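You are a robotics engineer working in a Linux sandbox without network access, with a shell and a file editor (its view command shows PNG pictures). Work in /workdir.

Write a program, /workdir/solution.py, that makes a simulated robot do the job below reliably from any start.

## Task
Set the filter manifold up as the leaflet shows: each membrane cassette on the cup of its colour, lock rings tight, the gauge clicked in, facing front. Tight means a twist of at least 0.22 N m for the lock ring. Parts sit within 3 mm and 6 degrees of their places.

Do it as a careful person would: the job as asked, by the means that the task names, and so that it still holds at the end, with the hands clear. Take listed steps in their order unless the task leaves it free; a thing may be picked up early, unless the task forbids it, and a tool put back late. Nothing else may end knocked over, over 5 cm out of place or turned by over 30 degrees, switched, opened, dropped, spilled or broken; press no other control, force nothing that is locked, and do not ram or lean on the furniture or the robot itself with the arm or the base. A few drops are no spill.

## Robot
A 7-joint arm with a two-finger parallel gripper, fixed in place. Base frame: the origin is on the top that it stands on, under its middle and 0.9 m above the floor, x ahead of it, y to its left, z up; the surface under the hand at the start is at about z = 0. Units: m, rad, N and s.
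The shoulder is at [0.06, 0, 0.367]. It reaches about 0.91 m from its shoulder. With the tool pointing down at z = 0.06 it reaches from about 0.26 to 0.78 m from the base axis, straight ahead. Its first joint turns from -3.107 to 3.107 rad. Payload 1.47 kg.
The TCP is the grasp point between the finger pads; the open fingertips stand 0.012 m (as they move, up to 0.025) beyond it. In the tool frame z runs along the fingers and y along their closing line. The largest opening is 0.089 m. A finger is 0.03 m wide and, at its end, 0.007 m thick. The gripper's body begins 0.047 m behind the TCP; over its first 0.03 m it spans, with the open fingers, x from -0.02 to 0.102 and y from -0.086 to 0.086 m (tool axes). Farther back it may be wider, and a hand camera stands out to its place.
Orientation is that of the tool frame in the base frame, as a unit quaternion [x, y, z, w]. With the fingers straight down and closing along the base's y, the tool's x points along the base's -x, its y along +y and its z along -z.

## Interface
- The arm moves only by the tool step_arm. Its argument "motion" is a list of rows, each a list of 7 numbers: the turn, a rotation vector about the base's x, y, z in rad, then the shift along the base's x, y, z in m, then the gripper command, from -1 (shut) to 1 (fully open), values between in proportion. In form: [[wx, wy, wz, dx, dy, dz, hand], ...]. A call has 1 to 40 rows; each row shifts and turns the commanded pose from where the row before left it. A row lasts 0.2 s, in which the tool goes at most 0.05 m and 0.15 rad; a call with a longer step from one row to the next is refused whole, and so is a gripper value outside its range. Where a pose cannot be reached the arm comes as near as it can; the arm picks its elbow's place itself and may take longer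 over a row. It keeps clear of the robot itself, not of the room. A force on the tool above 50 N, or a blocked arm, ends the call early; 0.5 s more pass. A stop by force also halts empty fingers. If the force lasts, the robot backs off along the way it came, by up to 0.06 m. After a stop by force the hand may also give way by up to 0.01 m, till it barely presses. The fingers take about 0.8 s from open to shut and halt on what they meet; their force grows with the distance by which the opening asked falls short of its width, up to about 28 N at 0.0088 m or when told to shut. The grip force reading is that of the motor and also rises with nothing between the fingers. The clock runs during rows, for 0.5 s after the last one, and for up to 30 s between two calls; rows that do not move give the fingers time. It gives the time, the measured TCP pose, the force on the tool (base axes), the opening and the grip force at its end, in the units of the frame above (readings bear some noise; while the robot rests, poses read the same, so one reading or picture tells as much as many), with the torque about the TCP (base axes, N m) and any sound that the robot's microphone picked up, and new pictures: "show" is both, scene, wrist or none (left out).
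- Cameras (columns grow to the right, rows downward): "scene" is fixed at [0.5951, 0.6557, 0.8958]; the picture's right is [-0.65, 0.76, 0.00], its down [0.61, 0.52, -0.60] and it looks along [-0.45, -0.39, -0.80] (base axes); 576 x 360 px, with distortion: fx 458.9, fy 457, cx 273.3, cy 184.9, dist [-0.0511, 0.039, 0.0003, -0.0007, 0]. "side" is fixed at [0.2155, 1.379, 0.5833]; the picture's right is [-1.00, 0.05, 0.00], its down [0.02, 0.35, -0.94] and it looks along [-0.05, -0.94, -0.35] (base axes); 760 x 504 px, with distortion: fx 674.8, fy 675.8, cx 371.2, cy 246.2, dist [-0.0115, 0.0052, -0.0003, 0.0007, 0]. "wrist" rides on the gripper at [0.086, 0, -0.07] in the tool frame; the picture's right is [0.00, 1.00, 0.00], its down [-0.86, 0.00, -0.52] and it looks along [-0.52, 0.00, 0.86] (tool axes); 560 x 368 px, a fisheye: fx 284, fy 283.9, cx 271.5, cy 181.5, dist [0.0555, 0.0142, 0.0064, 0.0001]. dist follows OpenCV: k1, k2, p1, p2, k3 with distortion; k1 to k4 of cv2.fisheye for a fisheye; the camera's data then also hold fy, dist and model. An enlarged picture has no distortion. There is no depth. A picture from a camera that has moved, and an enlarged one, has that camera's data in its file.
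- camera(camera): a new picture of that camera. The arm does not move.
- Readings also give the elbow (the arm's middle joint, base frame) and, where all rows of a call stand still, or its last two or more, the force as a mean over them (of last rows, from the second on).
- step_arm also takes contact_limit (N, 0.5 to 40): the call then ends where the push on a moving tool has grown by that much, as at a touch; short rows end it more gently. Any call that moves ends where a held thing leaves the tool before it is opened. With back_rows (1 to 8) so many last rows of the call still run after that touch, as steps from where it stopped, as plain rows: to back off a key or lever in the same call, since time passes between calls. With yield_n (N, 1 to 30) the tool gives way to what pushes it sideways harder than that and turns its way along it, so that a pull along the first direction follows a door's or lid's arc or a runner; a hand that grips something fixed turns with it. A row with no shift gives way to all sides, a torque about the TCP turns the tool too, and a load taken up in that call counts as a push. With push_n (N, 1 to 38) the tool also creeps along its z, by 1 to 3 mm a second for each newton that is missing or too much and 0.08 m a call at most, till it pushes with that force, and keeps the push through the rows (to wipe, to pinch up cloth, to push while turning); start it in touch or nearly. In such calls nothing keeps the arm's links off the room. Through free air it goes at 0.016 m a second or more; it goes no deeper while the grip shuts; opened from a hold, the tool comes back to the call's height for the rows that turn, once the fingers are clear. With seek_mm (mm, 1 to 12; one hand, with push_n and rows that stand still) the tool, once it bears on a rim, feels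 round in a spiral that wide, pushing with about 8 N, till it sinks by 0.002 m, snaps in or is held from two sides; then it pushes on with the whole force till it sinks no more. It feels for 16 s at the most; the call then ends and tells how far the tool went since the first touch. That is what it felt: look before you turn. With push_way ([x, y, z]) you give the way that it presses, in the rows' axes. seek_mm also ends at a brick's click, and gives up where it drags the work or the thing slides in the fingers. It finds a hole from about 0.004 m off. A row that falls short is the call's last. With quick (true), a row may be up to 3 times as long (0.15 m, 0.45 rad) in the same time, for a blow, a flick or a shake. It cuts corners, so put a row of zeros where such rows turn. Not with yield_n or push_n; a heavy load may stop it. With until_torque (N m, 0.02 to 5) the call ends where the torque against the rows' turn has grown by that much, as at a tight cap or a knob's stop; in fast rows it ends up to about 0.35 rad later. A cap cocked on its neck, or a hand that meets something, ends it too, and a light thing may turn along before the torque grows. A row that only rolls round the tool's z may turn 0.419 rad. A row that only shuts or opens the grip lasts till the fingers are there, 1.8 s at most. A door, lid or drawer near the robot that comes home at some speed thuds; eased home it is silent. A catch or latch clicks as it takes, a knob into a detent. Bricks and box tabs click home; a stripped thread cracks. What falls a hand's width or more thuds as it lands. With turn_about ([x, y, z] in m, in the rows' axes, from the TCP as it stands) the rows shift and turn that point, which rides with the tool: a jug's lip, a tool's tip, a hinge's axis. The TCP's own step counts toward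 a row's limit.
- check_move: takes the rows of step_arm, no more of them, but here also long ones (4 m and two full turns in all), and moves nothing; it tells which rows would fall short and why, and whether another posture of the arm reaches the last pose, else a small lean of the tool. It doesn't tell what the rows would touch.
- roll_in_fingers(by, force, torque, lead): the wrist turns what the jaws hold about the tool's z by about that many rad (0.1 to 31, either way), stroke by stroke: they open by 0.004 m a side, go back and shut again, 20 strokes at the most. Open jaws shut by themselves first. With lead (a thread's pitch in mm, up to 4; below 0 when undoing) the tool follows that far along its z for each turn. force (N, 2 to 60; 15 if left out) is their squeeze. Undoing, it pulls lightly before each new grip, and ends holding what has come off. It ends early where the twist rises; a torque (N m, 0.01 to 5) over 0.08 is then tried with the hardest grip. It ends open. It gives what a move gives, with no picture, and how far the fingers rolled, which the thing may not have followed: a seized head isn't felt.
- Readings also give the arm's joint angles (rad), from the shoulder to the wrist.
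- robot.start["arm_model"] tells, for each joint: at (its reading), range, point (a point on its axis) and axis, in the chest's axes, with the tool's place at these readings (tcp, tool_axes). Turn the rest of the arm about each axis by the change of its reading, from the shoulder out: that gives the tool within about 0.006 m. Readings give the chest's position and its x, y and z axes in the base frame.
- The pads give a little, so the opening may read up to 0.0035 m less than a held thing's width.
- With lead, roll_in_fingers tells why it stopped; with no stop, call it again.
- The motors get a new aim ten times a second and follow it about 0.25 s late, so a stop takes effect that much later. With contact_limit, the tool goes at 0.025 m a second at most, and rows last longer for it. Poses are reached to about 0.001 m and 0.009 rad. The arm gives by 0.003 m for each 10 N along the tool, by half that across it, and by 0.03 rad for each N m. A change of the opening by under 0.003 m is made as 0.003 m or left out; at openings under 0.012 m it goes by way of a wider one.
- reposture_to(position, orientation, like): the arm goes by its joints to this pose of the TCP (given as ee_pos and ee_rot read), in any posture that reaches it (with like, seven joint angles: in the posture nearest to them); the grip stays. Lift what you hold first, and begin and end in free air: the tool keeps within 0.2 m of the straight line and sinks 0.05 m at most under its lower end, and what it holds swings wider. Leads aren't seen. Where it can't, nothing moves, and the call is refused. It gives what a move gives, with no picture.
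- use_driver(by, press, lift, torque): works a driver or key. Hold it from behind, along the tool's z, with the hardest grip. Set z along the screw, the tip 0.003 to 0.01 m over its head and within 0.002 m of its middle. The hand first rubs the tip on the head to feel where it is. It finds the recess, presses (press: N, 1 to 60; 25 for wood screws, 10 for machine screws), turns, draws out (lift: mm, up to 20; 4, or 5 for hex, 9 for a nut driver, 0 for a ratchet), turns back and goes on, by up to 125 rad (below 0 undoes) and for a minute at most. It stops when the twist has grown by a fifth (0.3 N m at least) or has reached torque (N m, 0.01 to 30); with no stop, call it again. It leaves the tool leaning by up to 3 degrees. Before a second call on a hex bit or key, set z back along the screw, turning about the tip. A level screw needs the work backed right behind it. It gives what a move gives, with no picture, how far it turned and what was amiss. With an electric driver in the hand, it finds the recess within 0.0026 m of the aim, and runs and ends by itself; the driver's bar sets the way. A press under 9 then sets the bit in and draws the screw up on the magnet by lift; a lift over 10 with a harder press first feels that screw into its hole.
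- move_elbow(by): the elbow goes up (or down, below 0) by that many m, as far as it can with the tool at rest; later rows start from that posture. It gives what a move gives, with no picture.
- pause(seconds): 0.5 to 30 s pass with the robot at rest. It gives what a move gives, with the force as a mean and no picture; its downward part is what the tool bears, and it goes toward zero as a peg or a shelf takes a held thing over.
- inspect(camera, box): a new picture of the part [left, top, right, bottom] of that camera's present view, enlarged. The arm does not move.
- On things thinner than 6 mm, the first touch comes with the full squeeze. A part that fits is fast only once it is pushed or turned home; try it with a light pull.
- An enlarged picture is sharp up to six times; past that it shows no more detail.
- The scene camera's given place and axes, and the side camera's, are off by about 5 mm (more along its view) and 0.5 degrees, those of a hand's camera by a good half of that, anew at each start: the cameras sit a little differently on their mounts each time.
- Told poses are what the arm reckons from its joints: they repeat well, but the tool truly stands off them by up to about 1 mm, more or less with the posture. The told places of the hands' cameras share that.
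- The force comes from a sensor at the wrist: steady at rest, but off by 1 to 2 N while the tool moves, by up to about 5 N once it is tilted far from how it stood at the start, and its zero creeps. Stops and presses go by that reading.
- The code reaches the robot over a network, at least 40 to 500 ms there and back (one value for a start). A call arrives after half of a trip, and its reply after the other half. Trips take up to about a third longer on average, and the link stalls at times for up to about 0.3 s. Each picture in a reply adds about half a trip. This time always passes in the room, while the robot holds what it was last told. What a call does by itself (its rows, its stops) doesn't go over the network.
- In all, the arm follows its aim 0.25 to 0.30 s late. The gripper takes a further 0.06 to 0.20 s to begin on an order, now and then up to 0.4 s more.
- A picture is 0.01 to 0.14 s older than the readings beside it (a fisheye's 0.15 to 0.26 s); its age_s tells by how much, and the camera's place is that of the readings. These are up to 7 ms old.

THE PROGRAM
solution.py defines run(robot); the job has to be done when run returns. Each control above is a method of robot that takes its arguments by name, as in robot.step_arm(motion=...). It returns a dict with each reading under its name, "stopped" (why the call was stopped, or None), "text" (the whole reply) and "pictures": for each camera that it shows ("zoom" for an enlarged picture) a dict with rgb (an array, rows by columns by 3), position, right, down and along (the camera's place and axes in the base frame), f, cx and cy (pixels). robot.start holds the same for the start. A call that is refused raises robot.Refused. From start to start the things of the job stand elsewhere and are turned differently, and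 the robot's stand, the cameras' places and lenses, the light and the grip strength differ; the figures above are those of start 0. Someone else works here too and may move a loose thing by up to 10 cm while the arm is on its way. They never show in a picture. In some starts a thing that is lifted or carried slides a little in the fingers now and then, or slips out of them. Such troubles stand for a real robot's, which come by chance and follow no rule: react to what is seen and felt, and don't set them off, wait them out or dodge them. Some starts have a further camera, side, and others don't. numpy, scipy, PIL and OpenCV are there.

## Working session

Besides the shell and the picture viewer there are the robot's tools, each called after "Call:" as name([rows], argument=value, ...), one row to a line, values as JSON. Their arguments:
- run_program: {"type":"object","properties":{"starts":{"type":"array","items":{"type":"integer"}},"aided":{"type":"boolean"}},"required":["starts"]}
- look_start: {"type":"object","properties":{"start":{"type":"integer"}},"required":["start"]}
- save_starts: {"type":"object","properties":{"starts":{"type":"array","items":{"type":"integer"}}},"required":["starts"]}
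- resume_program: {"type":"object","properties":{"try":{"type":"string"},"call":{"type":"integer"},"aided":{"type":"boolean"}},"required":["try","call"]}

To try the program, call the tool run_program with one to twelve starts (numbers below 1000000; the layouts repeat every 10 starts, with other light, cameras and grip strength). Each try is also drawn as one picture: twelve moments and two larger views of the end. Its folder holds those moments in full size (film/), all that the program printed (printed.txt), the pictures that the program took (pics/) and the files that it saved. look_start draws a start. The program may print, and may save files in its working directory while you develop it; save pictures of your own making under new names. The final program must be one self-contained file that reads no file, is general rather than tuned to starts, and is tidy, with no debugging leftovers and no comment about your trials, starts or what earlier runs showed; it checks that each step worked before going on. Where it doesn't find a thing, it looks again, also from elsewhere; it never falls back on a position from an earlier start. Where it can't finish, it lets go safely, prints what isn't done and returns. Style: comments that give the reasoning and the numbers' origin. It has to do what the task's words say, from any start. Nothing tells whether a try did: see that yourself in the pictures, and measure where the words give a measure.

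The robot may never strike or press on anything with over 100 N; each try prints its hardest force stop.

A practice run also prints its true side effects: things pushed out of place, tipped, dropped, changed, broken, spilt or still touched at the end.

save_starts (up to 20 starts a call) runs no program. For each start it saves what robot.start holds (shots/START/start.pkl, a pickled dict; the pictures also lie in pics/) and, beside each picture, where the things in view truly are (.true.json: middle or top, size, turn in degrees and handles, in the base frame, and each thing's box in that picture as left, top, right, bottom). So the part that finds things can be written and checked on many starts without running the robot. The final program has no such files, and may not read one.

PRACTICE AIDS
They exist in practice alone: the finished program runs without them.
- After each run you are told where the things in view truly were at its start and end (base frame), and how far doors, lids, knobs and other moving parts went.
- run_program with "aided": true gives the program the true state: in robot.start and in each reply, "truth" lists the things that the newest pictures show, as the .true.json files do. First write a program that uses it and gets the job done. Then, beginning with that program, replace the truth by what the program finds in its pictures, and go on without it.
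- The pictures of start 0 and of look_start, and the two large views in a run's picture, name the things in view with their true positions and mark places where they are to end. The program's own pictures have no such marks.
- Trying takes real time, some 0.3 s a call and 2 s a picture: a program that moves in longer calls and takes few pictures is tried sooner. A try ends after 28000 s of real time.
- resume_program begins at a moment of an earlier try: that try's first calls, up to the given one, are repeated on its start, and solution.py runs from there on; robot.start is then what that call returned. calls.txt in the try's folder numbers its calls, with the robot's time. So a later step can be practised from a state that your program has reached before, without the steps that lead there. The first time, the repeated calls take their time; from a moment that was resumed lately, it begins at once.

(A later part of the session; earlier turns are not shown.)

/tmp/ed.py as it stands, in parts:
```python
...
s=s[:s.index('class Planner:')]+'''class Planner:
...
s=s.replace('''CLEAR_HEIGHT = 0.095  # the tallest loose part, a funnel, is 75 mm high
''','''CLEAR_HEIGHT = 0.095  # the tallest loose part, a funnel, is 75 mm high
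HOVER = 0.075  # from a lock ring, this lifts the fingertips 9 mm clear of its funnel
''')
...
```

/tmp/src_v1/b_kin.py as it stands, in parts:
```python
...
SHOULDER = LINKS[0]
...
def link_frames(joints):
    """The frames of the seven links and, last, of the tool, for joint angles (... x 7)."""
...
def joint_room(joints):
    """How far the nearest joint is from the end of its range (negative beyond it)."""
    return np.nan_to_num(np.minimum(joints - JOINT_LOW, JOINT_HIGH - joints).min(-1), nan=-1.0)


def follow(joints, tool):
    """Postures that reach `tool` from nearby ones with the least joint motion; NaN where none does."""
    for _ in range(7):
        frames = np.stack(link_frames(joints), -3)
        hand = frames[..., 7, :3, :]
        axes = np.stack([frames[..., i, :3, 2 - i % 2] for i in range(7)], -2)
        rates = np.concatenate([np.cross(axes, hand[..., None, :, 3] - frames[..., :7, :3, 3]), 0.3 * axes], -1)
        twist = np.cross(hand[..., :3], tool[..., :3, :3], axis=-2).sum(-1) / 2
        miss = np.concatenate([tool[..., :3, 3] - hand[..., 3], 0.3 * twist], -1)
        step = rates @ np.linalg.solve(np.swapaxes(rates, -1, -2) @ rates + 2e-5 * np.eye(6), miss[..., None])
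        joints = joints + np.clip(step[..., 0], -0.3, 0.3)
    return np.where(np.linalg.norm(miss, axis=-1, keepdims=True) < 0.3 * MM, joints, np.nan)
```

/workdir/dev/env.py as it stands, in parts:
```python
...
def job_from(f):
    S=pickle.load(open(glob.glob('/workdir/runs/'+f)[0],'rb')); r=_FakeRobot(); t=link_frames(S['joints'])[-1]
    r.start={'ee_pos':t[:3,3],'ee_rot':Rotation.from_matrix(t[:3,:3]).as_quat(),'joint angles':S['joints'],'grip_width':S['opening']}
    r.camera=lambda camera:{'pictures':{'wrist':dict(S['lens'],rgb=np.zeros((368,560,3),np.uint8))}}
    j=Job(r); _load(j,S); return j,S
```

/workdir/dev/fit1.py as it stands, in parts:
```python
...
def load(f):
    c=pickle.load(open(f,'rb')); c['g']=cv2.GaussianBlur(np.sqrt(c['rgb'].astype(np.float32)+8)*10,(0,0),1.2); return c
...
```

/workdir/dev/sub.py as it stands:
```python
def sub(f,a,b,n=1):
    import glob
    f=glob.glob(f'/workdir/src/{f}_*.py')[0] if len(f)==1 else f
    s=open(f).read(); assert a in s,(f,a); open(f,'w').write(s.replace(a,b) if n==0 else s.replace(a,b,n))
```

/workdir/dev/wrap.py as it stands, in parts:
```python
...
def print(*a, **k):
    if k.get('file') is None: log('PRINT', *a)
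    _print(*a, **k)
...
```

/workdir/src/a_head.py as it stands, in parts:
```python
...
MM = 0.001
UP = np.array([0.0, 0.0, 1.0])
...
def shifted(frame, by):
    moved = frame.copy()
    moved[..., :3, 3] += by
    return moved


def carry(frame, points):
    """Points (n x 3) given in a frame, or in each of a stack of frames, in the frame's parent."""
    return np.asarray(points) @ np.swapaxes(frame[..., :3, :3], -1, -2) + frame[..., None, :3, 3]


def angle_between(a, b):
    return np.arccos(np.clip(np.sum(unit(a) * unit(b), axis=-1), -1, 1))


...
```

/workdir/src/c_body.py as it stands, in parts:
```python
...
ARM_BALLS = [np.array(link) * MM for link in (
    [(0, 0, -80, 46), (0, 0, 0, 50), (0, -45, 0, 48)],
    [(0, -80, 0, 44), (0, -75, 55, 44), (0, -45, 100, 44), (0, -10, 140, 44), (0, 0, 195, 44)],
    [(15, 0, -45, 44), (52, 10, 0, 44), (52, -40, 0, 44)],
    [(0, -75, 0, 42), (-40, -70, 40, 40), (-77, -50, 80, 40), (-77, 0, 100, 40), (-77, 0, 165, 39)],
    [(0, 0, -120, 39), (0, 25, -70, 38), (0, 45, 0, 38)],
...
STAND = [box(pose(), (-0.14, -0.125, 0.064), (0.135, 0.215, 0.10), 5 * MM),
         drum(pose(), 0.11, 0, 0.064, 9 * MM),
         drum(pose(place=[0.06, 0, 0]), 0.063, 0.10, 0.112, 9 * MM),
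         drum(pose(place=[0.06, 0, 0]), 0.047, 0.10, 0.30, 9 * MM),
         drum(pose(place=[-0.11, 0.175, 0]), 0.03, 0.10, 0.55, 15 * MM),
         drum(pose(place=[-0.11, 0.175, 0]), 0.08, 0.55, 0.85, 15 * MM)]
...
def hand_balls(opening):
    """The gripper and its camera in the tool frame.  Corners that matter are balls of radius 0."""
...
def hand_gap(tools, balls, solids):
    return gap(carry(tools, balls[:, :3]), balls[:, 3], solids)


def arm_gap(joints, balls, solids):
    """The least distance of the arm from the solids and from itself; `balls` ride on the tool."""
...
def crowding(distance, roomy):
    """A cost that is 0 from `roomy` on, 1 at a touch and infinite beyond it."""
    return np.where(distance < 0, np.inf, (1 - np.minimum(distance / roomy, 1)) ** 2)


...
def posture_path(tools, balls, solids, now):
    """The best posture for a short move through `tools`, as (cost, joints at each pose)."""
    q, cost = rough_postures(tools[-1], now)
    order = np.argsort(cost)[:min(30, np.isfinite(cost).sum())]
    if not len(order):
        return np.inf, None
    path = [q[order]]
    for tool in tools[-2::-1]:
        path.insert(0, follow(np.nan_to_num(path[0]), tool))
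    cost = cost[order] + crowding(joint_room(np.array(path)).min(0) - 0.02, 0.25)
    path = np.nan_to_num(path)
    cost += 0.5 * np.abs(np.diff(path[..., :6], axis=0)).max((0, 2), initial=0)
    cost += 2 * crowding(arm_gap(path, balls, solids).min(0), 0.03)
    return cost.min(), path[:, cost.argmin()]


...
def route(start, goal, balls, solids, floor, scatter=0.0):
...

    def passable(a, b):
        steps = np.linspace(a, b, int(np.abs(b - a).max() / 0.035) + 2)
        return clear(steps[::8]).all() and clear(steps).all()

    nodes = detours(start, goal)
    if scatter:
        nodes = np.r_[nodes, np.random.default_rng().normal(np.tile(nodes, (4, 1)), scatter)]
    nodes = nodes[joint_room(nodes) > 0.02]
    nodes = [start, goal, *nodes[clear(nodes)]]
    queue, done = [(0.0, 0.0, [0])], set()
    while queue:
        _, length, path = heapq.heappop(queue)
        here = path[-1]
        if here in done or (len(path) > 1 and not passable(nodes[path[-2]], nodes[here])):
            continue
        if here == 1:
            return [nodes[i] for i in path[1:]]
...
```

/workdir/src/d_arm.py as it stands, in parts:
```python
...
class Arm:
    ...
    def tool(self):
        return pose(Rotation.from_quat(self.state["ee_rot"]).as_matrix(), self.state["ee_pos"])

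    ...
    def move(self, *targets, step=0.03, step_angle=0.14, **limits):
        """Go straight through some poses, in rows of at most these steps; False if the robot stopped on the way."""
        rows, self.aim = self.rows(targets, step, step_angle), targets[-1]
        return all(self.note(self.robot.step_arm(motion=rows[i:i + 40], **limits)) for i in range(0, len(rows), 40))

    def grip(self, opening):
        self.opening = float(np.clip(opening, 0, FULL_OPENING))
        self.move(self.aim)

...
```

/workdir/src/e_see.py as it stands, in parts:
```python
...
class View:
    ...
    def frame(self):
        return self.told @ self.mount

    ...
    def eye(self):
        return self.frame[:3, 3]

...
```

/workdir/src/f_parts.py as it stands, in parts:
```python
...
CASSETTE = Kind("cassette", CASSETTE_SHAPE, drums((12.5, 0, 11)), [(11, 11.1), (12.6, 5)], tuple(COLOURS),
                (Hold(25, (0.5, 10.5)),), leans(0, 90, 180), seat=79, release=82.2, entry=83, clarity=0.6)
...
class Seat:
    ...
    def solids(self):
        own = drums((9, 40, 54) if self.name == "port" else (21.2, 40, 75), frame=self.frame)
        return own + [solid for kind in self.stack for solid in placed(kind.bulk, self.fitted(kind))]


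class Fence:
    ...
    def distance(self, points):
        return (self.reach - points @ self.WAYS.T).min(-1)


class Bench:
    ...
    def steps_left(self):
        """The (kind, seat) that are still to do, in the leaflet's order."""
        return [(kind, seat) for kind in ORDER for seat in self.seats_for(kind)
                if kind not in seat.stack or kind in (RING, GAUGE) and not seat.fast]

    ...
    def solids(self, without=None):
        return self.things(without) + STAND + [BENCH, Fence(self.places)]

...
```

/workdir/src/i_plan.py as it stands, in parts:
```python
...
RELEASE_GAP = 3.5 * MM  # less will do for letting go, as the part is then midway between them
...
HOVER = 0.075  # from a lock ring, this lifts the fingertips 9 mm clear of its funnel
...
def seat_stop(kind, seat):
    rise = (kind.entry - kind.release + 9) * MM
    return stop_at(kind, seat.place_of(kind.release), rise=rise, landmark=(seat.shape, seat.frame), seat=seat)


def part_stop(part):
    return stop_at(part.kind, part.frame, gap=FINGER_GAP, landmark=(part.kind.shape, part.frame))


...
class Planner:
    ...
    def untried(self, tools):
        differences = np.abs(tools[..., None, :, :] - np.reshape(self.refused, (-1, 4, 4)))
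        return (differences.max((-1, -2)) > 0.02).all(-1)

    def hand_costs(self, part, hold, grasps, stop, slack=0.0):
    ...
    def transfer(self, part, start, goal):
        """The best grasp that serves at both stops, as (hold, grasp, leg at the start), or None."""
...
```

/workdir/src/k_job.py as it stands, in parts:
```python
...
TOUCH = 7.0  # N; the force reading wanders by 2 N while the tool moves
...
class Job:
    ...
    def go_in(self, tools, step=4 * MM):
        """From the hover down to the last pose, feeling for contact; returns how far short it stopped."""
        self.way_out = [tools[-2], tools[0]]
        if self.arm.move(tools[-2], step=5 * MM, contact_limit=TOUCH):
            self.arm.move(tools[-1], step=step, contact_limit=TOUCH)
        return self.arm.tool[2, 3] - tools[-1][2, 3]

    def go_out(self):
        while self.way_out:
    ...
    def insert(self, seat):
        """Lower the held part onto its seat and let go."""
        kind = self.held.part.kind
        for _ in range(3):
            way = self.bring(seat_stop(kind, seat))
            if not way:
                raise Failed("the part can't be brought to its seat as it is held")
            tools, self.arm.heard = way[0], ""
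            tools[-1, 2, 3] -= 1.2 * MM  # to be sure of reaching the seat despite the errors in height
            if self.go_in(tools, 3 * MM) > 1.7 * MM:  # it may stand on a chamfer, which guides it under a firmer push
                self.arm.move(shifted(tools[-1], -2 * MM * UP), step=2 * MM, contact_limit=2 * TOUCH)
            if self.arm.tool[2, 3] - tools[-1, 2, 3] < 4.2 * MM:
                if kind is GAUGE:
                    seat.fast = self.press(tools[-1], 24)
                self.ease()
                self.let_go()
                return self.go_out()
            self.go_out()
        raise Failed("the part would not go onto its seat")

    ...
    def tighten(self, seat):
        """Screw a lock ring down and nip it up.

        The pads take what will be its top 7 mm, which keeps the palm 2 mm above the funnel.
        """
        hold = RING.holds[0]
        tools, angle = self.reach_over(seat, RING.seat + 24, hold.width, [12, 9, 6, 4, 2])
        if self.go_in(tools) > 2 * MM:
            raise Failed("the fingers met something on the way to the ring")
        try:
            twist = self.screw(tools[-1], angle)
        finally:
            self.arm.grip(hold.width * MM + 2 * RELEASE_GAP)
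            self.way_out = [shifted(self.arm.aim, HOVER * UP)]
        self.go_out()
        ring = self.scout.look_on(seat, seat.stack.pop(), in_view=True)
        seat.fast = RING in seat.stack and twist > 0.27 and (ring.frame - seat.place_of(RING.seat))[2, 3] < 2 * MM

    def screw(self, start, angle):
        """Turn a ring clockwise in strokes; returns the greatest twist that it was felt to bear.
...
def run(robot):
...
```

```bash
cd /workdir; ls runs/034_start36/*.pkl | grep -v "/v[0-9]" | tr '\n' ' '; cat > /tmp/t6.py <<'E'
exec(open('/workdir/dev/env.py').read())
np.set_printoptions(precision=2,suppress=True)
job,S=job_from('034_start36/r1374.pkl'); q=S['joints']; b=job.bench; print(q); t=link_frames(q)[-1]; print(t)
balls=hand_balls(.027)
for dz in np.arange(0,.07,.01):
    q=follow(q,shifted(t,-dz*UP)); F=link_frames(q[None])
    per=[[round(float(((s.distance(carry(F[i][0],B[:,:3]))-B[:,3]).min())*1e3)) for s in STAND[:4]] for i,B in enumerate(ARM_BALLS) if i>1]
    print(f'{t[2,3]-dz:.3f}',q,arm_gap(q[None],balls,b.solids())*1e3,hand_gap(F[-1],balls,STAND)*1e3,per)
job,S=job_from('034_start36/noway1413.pkl'); print(S['joints'],S['goal'],link_frames(S['joints'])[-1],link_frames(S['goal'])[-1])
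E
python /tmp/t6.py; grep -h "blocked" -r runs/03*/log.txt | cut -c1-150 | head -20; grep -c REFUSED runs/03*/log.txt; grep -h REFUSED runs/03*/log.txt | cut -d' ' -f3- | sort | uniq -c
```

```text
runs/034_start36/fits.pkl runs/034_start36/noway0785.pkl runs/034_start36/noway1413.pkl runs/034_start36/r0298.pkl runs/034_start36/r0795.pkl runs/034_start36/r0849.pkl runs/034_start36/r0894.pkl runs/034_start36/r0937.pkl runs/034_start36/r0970.pkl runs/034_start36/r1135.pkl runs/034_start36/r1174.pkl runs/034_start36/r1210.pkl runs/034_start36/r1374.pkl runs/034_start36/r1413.pkl runs/034_start36/s0261.pkl runs/034_start36/s0289.pkl runs/034_start36/s0399.pkl runs/034_start36/s0432.pkl runs/034_start36/s0462.pkl runs/034_start36/s0494.pkl runs/034_start36/s0523.pkl runs/034_start36/s0555.pkl runs/034_start36/s0586.pkl runs/034_start36/s0615.pkl runs/034_start36/s0647.pkl runs/034_start36/s0762.pkl runs/034_start36/s0826.pkl runs/034_start36/s0878.pkl runs/034_start36/s0913.pkl runs/034_start36/s0958.pkl runs/034_start36/s0991.pkl runs/034_start36/s1083.pkl runs/034_start36/s1156.pkl runs/034_start36/s1192.pkl runs/034_start36/s1228.pkl runs/034_start36/s1325.pkl runs/034_start36/s1394.pkl runs/034_start36/s1424.pkl [-2.38  0.3   2.32  2.86  2.6  -0.56 -1.01]
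[[-0.13 -0.99 -0.01  0.21]
 [-0.99  0.13 -0.06 -0.06]
 [ 0.06 -0.   -1.    0.15]
 [ 0.    0.    0.    1.  ]]
0.154 [-2.38  0.3   2.32  2.86  2.6  -0.56 -1.01] [57.48] [49.02] [[458, 490, 442, 255], [411, 447, 398, 221], [300, 342, 295, 176], [217, 257, 208, 75]]
0.144 [-2.35  0.24  2.28  2.86  2.61 -0.51 -1.03] [57.48] [49.02] [[461, 493, 445, 257], [407, 443, 394, 218], [291, 333, 287, 172], [207, 248, 199, 71]]
0.134 [-2.31  0.19  2.22  2.86  2.64 -0.45 -1.06] [57.48] [45.42] [[463, 495, 447, 259], [402, 439, 390, 216], [282, 325, 279, 169], [198, 238, 190, 68]]
0.124 [-2.24  0.12  2.13  2.85  2.7  -0.39 -1.14] [57.48] [42.61] [[465, 497, 449, 261], [398, 435, 386, 214], [273, 317, 271, 166], [188, 229, 181, 66]]
0.114 [-2.11  0.02  1.92  2.83  2.88 -0.32 -1.39] [57.48] [41.8] [[466, 498, 450, 262], [395, 432, 383, 214], [262, 309, 264, 162], [179, 220, 172, 64]]
0.104 [-2.28 -0.1   1.94  2.82  3.24 -0.28 -1.88] [57.48] [40.38] [[464, 496, 448, 260], [390, 428, 379, 212], [241, 294, 250, 149], [170, 211, 163, 64]]
0.094 [-2.5  -0.14  2.09  2.82  3.4  -0.24 -2.1 ] [57.48] [33.65] [[463, 495, 447, 259], [383, 422, 373, 208], [226, 280, 238, 138], [160, 202, 154, 64]]
0.084 [-2.69 -0.17  2.23  2.83  3.52 -0.2  -2.27] [57.48] [27.31] [[461, 493, 445, 257], [375, 415, 367, 204], [212, 267, 225, 127], [151, 193, 145, 64]]
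[-1.78  0.04  0.9   2.47  1.25 -0.04 -1.32] [-2.3   0.41  2.16  2.85  2.53 -0.63 -1.02] [[ 0.53 -0.76  0.37  0.31]
 [-0.58 -0.65 -0.49 -0.44]
 [ 0.62  0.05 -0.79  0.26]
 [ 0.    0.    0.    1.  ]] [[-0.13 -0.99 -0.    0.21]
 [-0.99  0.13 -0.   -0.07]
 [ 0.    0.   -1.    0.16]
 [ 0.    0.    0.    1.  ]]
[1354 2416s]    step_arm stop: stopped in row 7: the arm was blocked (arm near the robot's  heard None F [1.4, -0.2, -1.0] z 0.1295
[1355 2417s]    step_arm stop: stopped in row 4: the arm was blocked (arm near the robot's  heard None F [1.4, -0.4, -1.0] z 0.1263
[1363 2424s]    step_arm stop: stopped in row 8: the arm was blocked (arm near the robot's  heard None F [1.3, -0.5, -1.1] z 0.1248
[1364 2425s]    step_arm stop: stopped in row 3: the arm was blocked (arm near the robot's  heard None F [0.9, -0.2, -1.1] z 0.1218
[1372 2432s]    step_arm stop: stopped in row 6: the arm was blocked (arm near the robot's  heard None F [1.5, 0.1, -1.4] z 0.1323
[1373 2433s]    step_arm stop: stopped in row 4: the arm was blocked (arm near the robot's  heard None F [1.1, 0.0, -0.8] z 0.1291
runs/030_start20/log.txt:0
runs/030_start21/log.txt:1
runs/030_start22/log.txt:1
runs/030_start23/log.txt:0
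runs/030_start24/log.txt:104
runs/030_start25/log.txt:1
runs/030_start26/log.txt:20
runs/030_start27/log.txt:1
runs/030_start28/log.txt:8
runs/030_start29/log.txt:1
runs/031_start24/log.txt:11
runs/032_start24/log.txt:17
runs/033_start22/log.txt:7
runs/033_start24/log.txt:5
runs/033_start25/log.txt:3
runs/033_start28/log.txt:5
runs/034_start30/log.txt:1
runs/034_start36/log.txt:21
runs/035_start22/log.txt:0
runs/035_start24/log.txt:0
runs/035_start25/log.txt:0
runs/035_start28/log.txt:0
runs/035_start30/log.txt:0
runs/035_start36/log.txt:1
    204 REFUSED reposture_to it found no way there; nothing moved
      3 REFUSED step_arm 1.0022522522522523 is not a number from -1 to 1
      1 REFUSED step_arm 1.0045045045045042 is not a number from -1 to 1
```

```bash
cd /workdir; cat > /tmp/t7.py <<'E'
exec(open('/workdir/dev/env.py').read())
np.set_printoptions(precision=2,suppress=True)
def smin(joints):
    frames = np.stack(link_frames(joints), -3); hand = frames[..., 7, :3, :]
    axes = np.stack([frames[..., i, :3, 2 - i % 2] for i in range(7)], -2)
    rates = np.concatenate([np.cross(axes, hand[..., None, :, 3] - frames[..., :7, :3, 3]), 0.3 * axes], -1)
    return np.linalg.svd(rates,compute_uv=False)[...,-1]
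job,S=job_from('034_start36/r1374.pkl'); q=S['joints']; t=link_frames(q)[-1]
for dz in np.arange(0,.07,.01):
    q=follow(q,shifted(t,-dz*UP)); print(f'{t[2,3]-dz:.3f}',q,f'{smin(q):.3f}')
for f in sorted(glob.glob('/workdir/runs/034*/[srn]*[0-9].pkl')):
    q=pickle.load(open(f,'rb'))['joints']; print(f[-18:],q,f'{smin(q):.3f}',link_frames(q)[-1][:3,3])
E
python /tmp/t7.py
```

```text
0.154 [-2.38  0.3   2.32  2.86  2.6  -0.56 -1.01] 0.053
0.144 [-2.35  0.24  2.28  2.86  2.61 -0.51 -1.03] 0.044
0.134 [-2.31  0.19  2.22  2.86  2.64 -0.45 -1.06] 0.034
0.124 [-2.24  0.12  2.13  2.85  2.7  -0.39 -1.14] 0.023
0.114 [-2.11  0.02  1.92  2.83  2.88 -0.32 -1.39] 0.008
0.104 [-2.28 -0.1   1.94  2.82  3.24 -0.28 -1.88] 0.017
0.094 [-2.5  -0.14  2.09  2.82  3.4  -0.24 -2.1 ] 0.023
0.084 [-2.69 -0.17  2.23  2.83  3.52 -0.2  -2.27] 0.025
_start30/r0345.pkl [1.47 0.66 0.01 2.05 0.16 0.68 0.3 ] 0.123 [0.08 0.45 0.03]
_start30/r0531.pkl [ 0.61 -0.61  0.08  2.9   0.06  0.87  2.48] 0.133 [0.26 0.16 0.22]
_start30/r0653.pkl [ 0.52 -0.55 -0.09  2.82 -0.14  1.11 -0.25] 0.139 [0.27 0.08 0.23]
_start30/r0695.pkl [-0.07 -0.6   0.46  2.81  0.22  1.14 -0.34] 0.125 [0.27 0.07 0.23]
_start30/r0770.pkl [-0.77  0.45 -0.07  1.73  0.02  1.22 -0.07] 0.109 [ 0.4  -0.38  0.22]
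_start30/r0910.pkl [-0.61 -0.18  0.18  2.59 -2.7  -0.93 -2.31] 0.113 [0.26 0.02 0.25]
_start30/s0216.pkl [ 1.22  0.27 -0.01  2.23  0.01  0.64  1.73] 0.121 [0.22 0.44 0.16]
_start30/s0250.pkl [ 0.66 -0.41  0.03  2.98  0.02  0.56 -0.64] 0.123 [0.26 0.16 0.16]
_start30/s0280.pkl [ 0.43 -0.4  -0.11  2.92 -0.03  0.85  0.1 ] 0.129 [0.26 0.07 0.17]
_start30/s0309.pkl [-0.34 -0.34  0.29  2.88  0.11  0.86 -0.15] 0.123 [ 0.28 -0.02  0.16]
_start30/s0336.pkl [ 0.62 -0.29 -0.1   2.81  0.2   0.79  0.65] 0.134 [0.27 0.16 0.17]
_start30/s0366.pkl [ 1.5   0.38  0.05  2.19 -0.03  0.57  0.53] 0.118 [0.07 0.48 0.13]
_start30/s0395.pkl [ 0.73 -0.4  -0.44  2.86 -0.19  0.91  0.23] 0.116 [0.27 0.07 0.17]
_start30/s0423.pkl [ 0.76 -0.21 -0.29  2.83  2.56 -0.59  2.03] 0.070 [ 0.25 -0.01  0.17]
_start30/s0452.pkl [ 0.92 -0.51 -0.28  2.93 -0.21  0.72 -0.21] 0.124 [0.26 0.16 0.19]
_start30/s0481.pkl [ 0.6  -0.45 -0.29  2.81 -0.12  1.02  0.17] 0.132 [0.27 0.07 0.2 ]
_start30/s0511.pkl [-0.12 -0.48  0.05  2.89  0.01  0.99 -0.07] 0.131 [ 0.27 -0.02  0.19]
_start30/s0552.pkl [ 0.12 -0.58  0.01  2.88  0.01  0.84  0.65] 0.138 [0.33 0.04 0.22]
_start30/s0631.pkl [ 0.69 -0.52 -0.02  2.95 -0.02  0.7   0.12] 0.128 [0.26 0.16 0.19]
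_start30/s0674.pkl [ 0.08 -0.6  -0.    2.89 -0.01  0.85 -0.43] 0.135 [0.32 0.02 0.22]
_start30/s0726.pkl [ 0.02 -0.6  -0.25  2.88 -0.18  0.86  0.46] 0.132 [ 0.32 -0.05  0.22]
_start30/s0752.pkl [ 0.36 -0.42 -0.05  2.82  0.    1.    0.06] 0.141 [0.28 0.07 0.2 ]
_start30/s0789.pkl [-0.89  0.19 -0.02  2.44  0.    0.51  0.65] 0.100 [ 0.32 -0.33  0.14]
rt36/noway0785.pkl [-1.16  0.13 -0.09  2.64  0.52 -0.01  0.44] 0.021 [ 0.16 -0.43  0.15]
rt36/noway1413.pkl [-1.78  0.04  0.9   2.47  1.25 -0.04 -1.32] 0.018 [ 0.31 -0.44  0.26]
_start36/r0298.pkl [-1.58  0.28  0.02  2.67  0.2   0.7   0.08] 0.138 [ 0.08 -0.22  0.06]
_start36/r0795.pkl [-1.64  0.47  2.33  2.69  2.69 -0.85 -1.17] 0.080 [0.23 0.08 0.22]
_start36/r0849.pkl [ 0.01 -0.27 -0.03  2.71 -2.79 -0.79  1.15] 0.098 [0.23 0.08 0.22]
_start36/r0894.pkl [-0.78  0.27 -0.07  2.07  0.02  0.98 -0.07] 0.126 [ 0.37 -0.34  0.2 ]
_start36/r0937.pkl [ 1.02 -0.34 -0.1   2.75  2.71 -0.77  1.89] 0.097 [0.23 0.08 0.22]
_start36/r0970.pkl [ 1.35  0.27  0.26  2.56 -0.02  0.07 -0.23] 0.047 [0.03 0.44 0.12]
_start36/r1135.pkl [-0.91  0.64  0.07  1.8   0.    0.95  0.17] 0.111 [ 0.4  -0.38  0.1 ]
_start36/r1174.pkl [ 0.21 -0.42 -0.32  2.76 -0.09  1.3   0.13] 0.133 [ 0.23 -0.01  0.22]
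_start36/r1210.pkl [ 0.14 -0.51 -0.48  2.81 -0.03  1.27  0.42] 0.118 [ 0.23 -0.02  0.22]
_start36/r1374.pkl [-2.38  0.3   2.32  2.86  2.6  -0.56 -1.01] 0.053 [ 0.21 -0.06  0.15]
_start36/r1413.pkl [-1.78  0.04  0.9   2.47  1.25 -0.04 -1.32] 0.018 [ 0.31 -0.44  0.26]
_start36/s0261.pkl [-1.59  0.12 -0.08  2.44  0.02  0.58 -0.11] 0.108 [ 0.02 -0.42  0.16]
_start36/s0289.pkl [ 0.79 -0.29  0.12  2.85 -0.22  0.78 -0.64] 0.128 [0.24 0.17 0.16]
_start36/s0399.pkl [-1.46  0.08 -0.17  2.49  0.03  0.57 -0.08] 0.104 [ 0.04 -0.4   0.16]
_start36/s0432.pkl [ 0.54 -0.08  0.41  2.75  2.73 -0.58  2.21] 0.061 [0.23 0.08 0.16]
_start36/s0462.pkl [-0.46 -0.28  0.62  2.82  0.02  1.06 -0.32] 0.098 [ 0.24 -0.01  0.16]
_start36/s0494.pkl [ 0.94 -0.24 -0.23  2.75 -0.05  0.89  0.1 ] 0.137 [0.25 0.17 0.18]
_start36/s0523.pkl [-1.32  0.45  2.02  2.77  2.47 -0.69 -0.15] 0.061 [0.23 0.08 0.17]
_start36/s0555.pkl [ 0.27 -0.17  0.26  2.82  2.79 -0.61  2.26] 0.071 [ 0.22 -0.    0.17]
_start36/s0586.pkl [ 0.94 -0.24 -0.22  2.72 -0.04  0.93  0.1 ] 0.139 [0.25 0.18 0.18]
_start36/s0615.pkl [ 0.62 -0.49 -0.23  2.91 -0.12  0.98  0.11] 0.123 [0.24 0.08 0.18]
_start36/s0647.pkl [ 0.26 -0.22  0.2   2.8   2.84 -0.66  2.14] 0.080 [ 0.22 -0.    0.18]
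_start36/s0762.pkl [-0.74  0.41  1.72  2.53  2.54 -0.77 -1.6 ] 0.056 [0.24 0.17 0.19]
_start36/s0826.pkl [-0.08 -0.51  0.03  2.69 -0.    1.31 -0.05] 0.149 [ 0.28 -0.01  0.26]
_start36/s0878.pkl [-0.07 -0.51  0.03  2.69 -0.    1.31 -0.05] 0.150 [ 0.27 -0.01  0.26]
_start36/s0913.pkl [-0.93  0.27 -0.    2.33 -0.    0.55  0.12] 0.110 [ 0.33 -0.36  0.14]
_start36/s0958.pkl [-0.07 -0.51  0.03  2.69 -0.    1.31 -0.05] 0.149 [ 0.27 -0.01  0.26]
_start36/s0991.pkl [ 1.39  0.47  0.27  2.03 -0.2   0.67  0.74] 0.123 [0.02 0.52 0.14]
_start36/s1083.pkl [-1.66  0.36  2.28  2.72  2.72 -0.7   0.4 ] 0.063 [0.23 0.07 0.19]
_start36/s1156.pkl [-0.9   0.43 -0.01  2.07  0.01  0.64  0.65] 0.125 [ 0.37 -0.41  0.14]
_start36/s1192.pkl [-0.36 -0.36 -0.09  2.76 -0.    1.09  0.09] 0.145 [ 0.26 -0.09  0.2 ]
_start36/s1228.pkl [-0.36 -0.36 -0.09  2.76 -0.    1.09  0.09] 0.144 [ 0.26 -0.09  0.2 ]
_start36/s1325.pkl [ 1.25 -0.7  -0.94  2.87  2.4  -0.88 -1.04] 0.088 [ 0.22 -0.01  0.19]
_start36/s1394.pkl [-0.39 -0.37 -0.07  2.77 -0.    1.09  0.07] 0.144 [ 0.26 -0.09  0.2 ]
_start36/s1424.pkl [-1.57  0.   -0.07  2.75  0.    0.39 -0.08] 0.077 [ 0.04 -0.33  0.13]
```

```bash
cd /workdir; cat > /tmp/p6.py <<'E'
import sys; sys.path.insert(0,'/workdir/dev')
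from sub import sub
s=open('/workdir/src/b_kin.py').read()
a=s.index('def follow(')
s=s[:a]+'''def tool_rates(joints):
    """The tool's pose, and its shift and turn for each joint's turn (... x 7 x 6).  A radian counts as 0.3 m."""
    frames = np.stack(link_frames(joints), -3)
    hand = frames[..., 7, :3, :]
    axes = np.stack([frames[..., i, :3, 2 - i % 2] for i in range(7)], -2)
    return hand, np.concatenate([np.cross(axes, hand[..., None, :, 3] - frames[..., :7, :3, 3]), 0.3 * axes], -1)


def agility(joints):
    """The tool's speed in its slowest direction, in m a rad: about 0.13 in plain postures and 0 in singular ones."""
    return np.linalg.svd(tool_rates(joints)[1], compute_uv=False)[..., -1]


def follow(joints, tool):
    """Postures that reach `tool` from nearby ones with the least joint motion; NaN where none does."""
    for _ in range(7):
        hand, rates = tool_rates(joints)
        twist = np.cross(hand[..., :3], tool[..., :3, :3], axis=-2).sum(-1) / 2
        miss = np.concatenate([tool[..., :3, 3] - hand[..., 3], 0.3 * twist], -1)
        step = rates @ np.linalg.solve(np.swapaxes(rates, -1, -2) @ rates + 2e-5 * np.eye(6), miss[..., None])
        joints = joints + np.clip(step[..., 0], -0.3, 0.3)
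    return np.where(np.linalg.norm(miss, axis=-1, keepdims=True) < 0.3 * MM, joints, np.nan)
'''
open('/workdir/src/b_kin.py','w').write(s)
sub('c','''    cost += 2 * crowding(arm_gap(path, balls, solids).min(0), 0.03)
''','''    cost += 2 * crowding(arm_gap(path, balls, solids).min(0), 0.03)
    cost += 2 * crowding(agility(path).min(0) - 0.02, 0.05)  # under 0.03 the controller may stall
''')
sub('c','''    nodes = nodes[joint_room(nodes) > 0.02]
''','''    nodes = nodes[(joint_room(nodes) > 0.02) & (agility(nodes) > 0.04)]
''')
sub('i','''        differences = np.abs(tools[..., None, :, :] - np.reshape(self.refused, (-1, 4, 4)))
        return (differences.max((-1, -2)) > 0.02).all(-1)
''','''        """Which tool poses differ from all the refused ones, by 4 degrees or 20 mm."""
        differences = np.abs(tools[..., None, :, :] - np.reshape(self.refused, (-1, 4, 4)))
        return (differences > [0.07, 0.07, 0.07, 0.02]).any((-1, -2)).all(-1)
''')
sub('k','''            self.arm.move(tools[-1], step=step, contact_limit=TOUCH)
        return''','''            self.arm.move(tools[-1], step=step, contact_limit=TOUCH)
        if "blocked" in str(self.arm.state["stopped"]):
            self.planner.refused.append(tools[-1])
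        return''')
sub('k','''            if self.go_in(tools, 3 * MM) > 1.7 * MM:  # it may stand on a chamfer, which guides it under a firmer push
                self.arm.move(shifted(tools[-1], -2 * MM * UP), step=2 * MM, contact_limit=2 * TOUCH)
''','''            if self.go_in(tools, 3 * MM) > 1.7 * MM and self.planner.untried(tools[-1]):
                # It may stand on a chamfer, which guides it under a firmer push.
                self.arm.move(shifted(tools[-1], -2 * MM * UP), step=2 * MM, contact_limit=2 * TOUCH)
''')
sub('k','''            twist = self.screw(tools[-1], angle)
        finally:
            self.arm.grip(hold.width * MM + 2 * RELEASE_GAP)
            self.way_out = [shifted(self.arm.aim, HOVER * UP)]
        self.go_out()
''','''            twist = self.screw(tools[-1], angle)
        finally:
            self.arm.grip(hold.width * MM + 2 * RELEASE_GAP)
            self.way_out = [shifted(self.arm.aim, HOVER * UP)]
        self.go_out()
''')
E
python /tmp/p6.py; cat > /tmp/t8.py <<'E'
exec(open('/workdir/dev/env.py').read())
import cProfile,pstats
np.set_printoptions(precision=2,suppress=True)
def go():
  for f in ('034_start36/s0261.pkl','034_start36/s0462.pkl','034_start36/s0555.pkl','034_start36/s0762.pkl','034_start36/s1325.pkl','034_start30/s0280.pkl'):
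    job,S=job_from(f); kind,seat=job.bench.steps_left()[0]
    parts=[p for p in job.bench.loose if p.kind is kind and (kind is not CASSETTE or p.shade==seat.name)]
    parts.sort(key=lambda part: (part.frame[2, 3] < 0.04, -np.linalg.norm(part.middle - SHOULDER)))
    t=time.process_time(); r=job.planner.transfer(parts[0],part_stop(parts[0]),seat_stop(kind,seat)); t=time.process_time()-t
    leg=job.planner.leg(parts[0],r[0],r[1],seat_stop(kind,seat))
    print(f,kind.name,f'{t:.1f}s lean {np.degrees(angle_between(-r[1][:3, 2], UP)):.0f}',r[0].width,r[2].joints,f'{r[2].cost:.2f}',leg.joints,f'{leg.cost:.2f}')
cProfile.run('go()','/tmp/prof'); pstats.Stats('/tmp/prof').sort_stats('tottime').print_stats(12)
E
python /tmp/t8.py | cut -c1-200
```

```text
034_start36/s0261.pkl support 2.5s lean 15 32 [-1.58  0.02  0.01  2.7   0.    0.68 -0.  ] 0.07 [ 0.78 -0.29  0.12  2.85 -0.22  0.77 -0.64] 0.38
034_start36/s0462.pkl cassette 1.5s lean 15 25 [ 1.22  0.34 -0.04  2.24  0.15  0.81  0.27] 0.25 [ 0.18 -0.27  0.62  2.75  0.15  0.88 -0.27] 0.25
034_start36/s0555.pkl funnel 7.1s lean 15 29 [ 1.19  0.65 -0.01  1.72  0.2   0.99  0.53] 0.32 [ 0.74 -0.29 -0.12  2.76  0.11  0.9   0.41] 0.36
034_start36/s0762.pkl lock ring 15.3s lean 15 52 [-1.09  0.2  -0.09  2.46  0.27  0.71 -2.71] 0.35 [ 0.84 -0.14 -0.06  2.6   2.86 -0.86 -0.71] 0.89
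034_start36/s1325.pkl gauge 2.2s lean 15 20 [-1.68  0.14 -0.01  2.55  0.14  0.65  0.16] 0.36 [-1.03  0.05  0.15  2.69 -2.82 -0.61 -2.61] 1.16
034_start30/s0280.pkl support 3.3s lean 15 32 [-1.   -0.27 -0.11  3.01 -0.07  0.66  0.01] 1.00 [-0.23 -0.32  0.18  2.87  0.05  0.85 -0.11] 0.25
Fri Dec 25 15:10:39 2026    /tmp/prof

         3572532 function calls (3572443 primitive calls) in 33.272 seconds

   Ordered by: internal time
   List reduced from 329 to 12 due to restriction <12>

   ncalls  tottime  percall  cumtime  percall filename:lineno(function)
      649    9.148    0.014    9.481    0.015 <string>:981(distance)
    23403    7.088    0.000   10.450    0.000 <string>:195(distance)
    77224    3.801    0.000    3.801    0.000 {method 'reduce' of 'numpy.ufunc' objects}
      727    1.659    0.002   23.171    0.032 <string>:249(gap)
    76704    1.353    0.000    1.353    0.000 <string>:199(<genexpr>)
     1222    1.077    0.001    1.267    0.001 <string>:524(hides)
    14093    1.000    0.000    1.053    0.000 <string>:73(carry)
    46534    0.498    0.000    0.563    0.000 <string>:38(turn)
     6199    0.409    0.000    1.539    0.000 <string>:100(link_frames)
    23473    0.368    0.000    1.724    0.000 {built-in method builtins.sum}
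```

```bash
cd /workdir && ls && wc -l src/* && cat dev/build.sh && cat dev/wrap.py
```

```text
dev
pics
runs
shots
solution.py
src
src_bak_034
start0
    85 src/a_head.py
    85 src/b_kin.py
   207 src/c_body.py
   110 src/d_arm.py
   289 src/e_see.py
   278 src/f_parts.py
   146 src/g_survey.py
   204 src/h_eye.py
   200 src/i_plan.py
   267 src/j_scout.py
   350 src/k_job.py
  2221 total
#!/bin/bash
# build.sh [dev] : concatenates the sources; with "dev" the logging wrapper is appended
cd /workdir; cat src/[a-y]_*.py > solution.py
if [ "$1" = dev ]; then cat dev/wrap.py >> solution.py; shift; for f in "$@"; do cat $f >> solution.py; done; fi
python -m pyflakes solution.py 2>/dev/null; python -c "import ast;ast.parse(open('/workdir/solution.py').read())"


# ======== development wrapper ========
import pickle, sys, time, traceback, os
np.set_printoptions(precision=1, suppress=True, linewidth=200)
_LOG = open('log.txt', 'w'); _G = dict(n=0, truth={}, pics=0, last=[], job=None, t=0)
def log(*a): print(f"[{_G['n']} {_G['t']:.0f}s]", *a, file=_LOG, flush=True)
def _moved(T):
    """Logs things that are found at a new place (or tilt) while they aren't near the hand."""
    job = _G['job']; tcp = job.arm.tool[:3, 3] if job else np.zeros(3)
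    for t in T:
        c = np.array(t['centre']); seen = _G['truth'].setdefault(t['name'], [])
        if job and job.held and np.linalg.norm(c - tcp) < .07 and t['name'].endswith(job.held.part.kind.name): continue
        if not any(np.linalg.norm(c - o) < .003 for o in seen):
            if _G['n'] > 60: log('   TRUTH', t['name'], c * 1000, 'tilt', t.get('tilt'), 'yaw', t.get('yaw'))
            seen.append(c)
class _Proxy:
    def __init__(s, r): s._r = r; s.start = r.start; s.Refused = r.Refused
    def __getattr__(s, name):
        f = getattr(s._r, name)
        def call(**k):
            _G['n'] += 1
            if time.process_time() > _G.get('cpu', 1200) or _G['n'] > _G.get('calls', 1800): raise RuntimeError('practice limit')
            try: r = f(**k)
            except s.Refused as e: log('REFUSED', name, str(e)[:150]); raise
            _G['t'] = r.get('time_s', _G['t'])
            if r.get('truth'): _G['last'] = r['truth']; _moved(r['truth'])
            if 'tq' in _G and name == 'step_arm': _G['tq'].append(f"{np.sum(k['motion'], 0)[2]:.2f}:{r['ft_torque'][2]:.2f}" + ('!' if r['stopped'] else ''))
            if r.get('stopped') or r.get('heard'): log('  ', name, 'stop:', str(r.get('stopped'))[:60], 'heard', r.get('heard'), 'F', r.get('wrist_force'), 'z', r.get('ee_pos', [0]*3)[2])
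            return r
        return call
def _true(frame, shape):
    kind = next((k for k in ORDER if k.shape is shape), None)
    if not kind: return ''
    mid = carry(frame, [kind.middle])[0]
    T = [t for t in _G['last'] if t['name'].endswith(kind.name)]
    if not T: return kind.name
    t = min(T, key=lambda t: np.linalg.norm(mid - t['centre']))
    return f"{kind.name} err {(mid - t['centre']) * 1000} truetilt {t.get('tilt')}"
_dev = Eye.developed
def _developed(s, picture):
    v = _dev(s, picture); _G['pics'] += 1; v.no = _G['pics']
    who = [f.name for f in traceback.extract_stack()[:-1]][-3:]
    p = dict(picture, position=v.told[:3, 3], w=s.arm.width, mount=s.mount.copy(), truth=_G['last'], who=who, call=_G['n'], tool=s.arm.tool)
    p['rgb'] = cv2.imencode('.png', picture['rgb'])[1]
    pickle.dump(p, open(f'v{v.no:03d}.pkl', 'wb'))
    return v
Eye.developed = _developed
_refine = refine
_FITS = []
def refine(views, shape, frame, spread, others=()):
    f, q = _refine(views, shape, frame, spread, others)
    who = [x.name for x in traceback.extract_stack()[:-1]][-2:]
    _FITS.append(dict(views=[getattr(v, 'no', 0) for v in views], who=who, start=frame, frame=f, q=q, kind=next((k.name for k in ORDER if k.shape is shape), len(shape))))
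    if who[-1] not in ('calibrate', 'locate_held') and who[0] not in ('locate_held', 'locate_askew', 'locate_fallen') and who[0] != '<listcomp>' and who[-1] != '<listcomp>':
        log('   fit', '/'.join(who), [getattr(v, 'no', 0) for v in views], f'q {q:.2f} at', f[:3, 3] * 1000, f'tilt {np.degrees(angle_between(f[:3, 2], UP)):.1f}', _true(f, shape))
    return f, q
def _logged(name):
    f = globals()[name]
    def g(views, kind, *a):
        t = time.process_time(); r = f(views, kind, *a); V = views if isinstance(views, list) else [views]
        extra = f'moved {(r[0] - a[0])[:3, 3] * 1000}' if name == 'locate_held' else f'at {r[0][:3, 3] * 1000}'
        log('  ', name, [getattr(v, 'no', 0) for v in V], f'q {r[1]:.2f}', extra, f'tilt {np.degrees(angle_between(r[0][:3, 2], UP)):.1f}', _true(r[0], kind.shape), f'({time.process_time() - t:.0f}s)'); return r
    globals()[name] = g
for _n in ('locate_held', 'locate_fallen', 'locate_askew'): _logged(_n)
def _trace(cls, name, show=lambda s, a, r: ''):
    f = getattr(cls, name)
    def g(s, *a, **k):
        t = time.process_time(); r = f(s, *a, **k)
        log(name, show(s, a, r), f'({time.process_time() - t:.0f}s)'); return r
    setattr(cls, name, g)
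_trace(Eye, 'calibrate', lambda s, a, r: f'{len(a[0])} mount {s.mount[:3, 3] * 1000} {rotation_vector(s.mount[:3, :3]) * 1000} places {(r * 1000).round(1).tolist()}')
_trace(Scout, 'sweep', lambda s, a, r: len(r))
_trace(Scout, 'circle', lambda s, a, r: f'{a[0] * 1000} views {[v.no for v in r]}')
_trace(Scout, 'candidates', lambda s, a, r: f'{a[1].name} spots {len(a[2])} {[(carry(f, [a[1].middle])[0] * 1000).round().tolist() + [round(np.degrees(angle_between(f[:3, 2], UP)))] for f in r]}')
_trace(Scout, 'take_stock', lambda s, a, r: f'missing {[s.bench.missing(k) for k in ORDER]} leaflets {len(s.bench.leaflets)}')
def _part(r): return f'{r.kind.name} {r.shade} mid {r.middle * 1000} tilt {np.degrees(angle_between(r.frame[:3, 2], UP)):.1f} {_true(r.frame, r.kind.shape)}' if r else None
_trace(Scout, 'confirm', lambda s, a, r: _part(r))
_trace(Scout, 'look_on', lambda s, a, r: f'{a[0].name} {a[1].name} sits {a[1] in a[0].stack} {_part(r)} local {(np.linalg.inv(a[0].frame) @ r.frame)[:3, 3] * 1000 if r else 0}')
_trace(Planner, 'transfer', lambda s, a, r: f'{a[0].kind.name} ' + (f'lean {np.degrees(angle_between(-r[1][:3, 2], UP)):.0f} width {r[0].width} cost {r[2].cost:.1f}' if r else 'NONE') + (' seat' if a[2].seat else f' park {a[2].frames[0, :3, 3] * 1000}'))
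_trace(Planner, 'stroke', lambda s, a, r: f'{np.degrees(r[1]):.0f}' if r else 'NONE')
_trace(Job, 'go_in', lambda s, a, r: f"short {r * 1000:.1f} F {s.arm.state['wrist_force']} miss {(s.arm.tool - a[0][-1])[:2, 3] * 1000}")
_trace(Job, 'squeeze', lambda s, a, r: f"w {s.arm.width} F {s.arm.state['wrist_force']}")
_trace(Job, 'press', lambda s, a, r: f"{r} sunk {(a[0] - s.arm.tool)[2, 3] * 1000:.1f} F {s.arm.state['wrist_force']}")
_trace(Job, 'travel', lambda s, a, r: f"{r} dev {np.abs(s.arm.joints - a[0]).max():.2f}")
_screw = Job.screw
def _screw2(s, start, angle):
    _G['tq'] = []
    try: r = _screw(s, start, angle); return r
    finally: log('screw', locals().get('r'), ' '.join(_G.pop('tq')))
Job.screw = _screw2
_print = print
def print(*a, **k):
    if k.get('file') is None: log('PRINT', *a)
    _print(*a, **k)
_run = run
def run(robot):
    _G['job'] = None
    try: (globals().get('experiment') or _run)(_Proxy(robot))
    except Exception: log(traceback.format_exc()); _print(traceback.format_exc()[-200:])
    finally: pickle.dump(_FITS, open('fits.pkl', 'wb')); log('cpu', time.process_time())
def _state(job):
    b = job.bench
    return dict(call=_G['n'], mount=job.eye.mount, drifts=job.eye.drifts[-20:], leaflets=[(s.frame, s.half, s.margin) for s in b.leaflets],
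                seats=[(s.name, s.frame, [k.name for k in s.stack], s.fast) for s in b.seats], loose=[(p.kind.name, p.frame, p.shade) for p in b.loose],
                places=b.places, holes=b.holes, bare=b.bare, clutter=np.float16(job.scout.background), joints=job.arm.joints, opening=job.arm.opening,
                held=job.held and (job.held.part.kind.name, job.held.part.frame, job.held.part.shade, job.held.part.kind.holds.index(job.held.hold), job.held.grasp),
                lens={k: v for k, v in job.eye.lens.items() if k != 'rgb'}, refused=job.planner.refused, way_out=job.way_out, aim=job.arm.aim)
def _load(job, S):
    b, K = job.bench, {k.name: k for k in ORDER}
    job.eye.mount[:] = S['mount']; job.eye.drifts = list(S['drifts']); b.leaflets[:] = [Solid(*s) for s in S['leaflets']]
    b.seats = [Seat(n, f, [K[k] for k in st], fast) for n, f, st, fast in S['seats']]; b.loose = [Part(K[k], f, s) for k, f, s in S['loose']]
    b.places, b.holes, b.bare, job.scout.background = list(S['places']), list(S['holes']), S['bare'], np.float64(S['clutter'])
    job.way_out = list(S['way_out']); job.arm.aim = S['aim']; job.arm.opening = S['opening']; b.update()
    if S['held']:
        k, f, s, h, g = S['held']; job.held = Held(Part(K[k], f, s), K[k].holds[h], g); job.arm.holding = job.arm.width
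_fit = Job.fit
def _fit2(s, kind, seat):
    _G['job'] = s; log('=== fit', kind.name, seat.name); pickle.dump(_state(s), open(f"s{_G['n']:04d}.pkl", 'wb')); return _fit(s, kind, seat)
Job.fit = _fit2
_regain = Job.regain
def _regain2(s, place, kind, seat):
    log('=== regain', place * 1000); pickle.dump(dict(_state(s), place=place), open(f"r{_G['n']:04d}.pkl", 'wb')); return _regain(s, place, kind, seat)
Job.regain = _regain2
_travel = Job.travel
def _travel2(s, joints, tool):
    r = _travel(s, joints, tool)
    if not r: pickle.dump(dict(_state(s), goal=joints), open(f"noway{_G['n']:04d}.pkl", 'wb'))
    return r
Job.travel = _travel2
def _resume(robot, path):
    """Carry on from a saved state (with resume_program at that state's call)."""
    S = pickle.load(open(path, 'rb'))
    def survey(scout):
        job = _G['job']; _load(job, S)
        if 'place' in S: job.regain(S['place'], *job.bench.steps_left()[0])
    Scout.survey = survey; _run(robot)
_init = Job.__init__
def _init2(s, robot): _init(s, robot); _G['job'] = s
Job.__init__ = _init2
```

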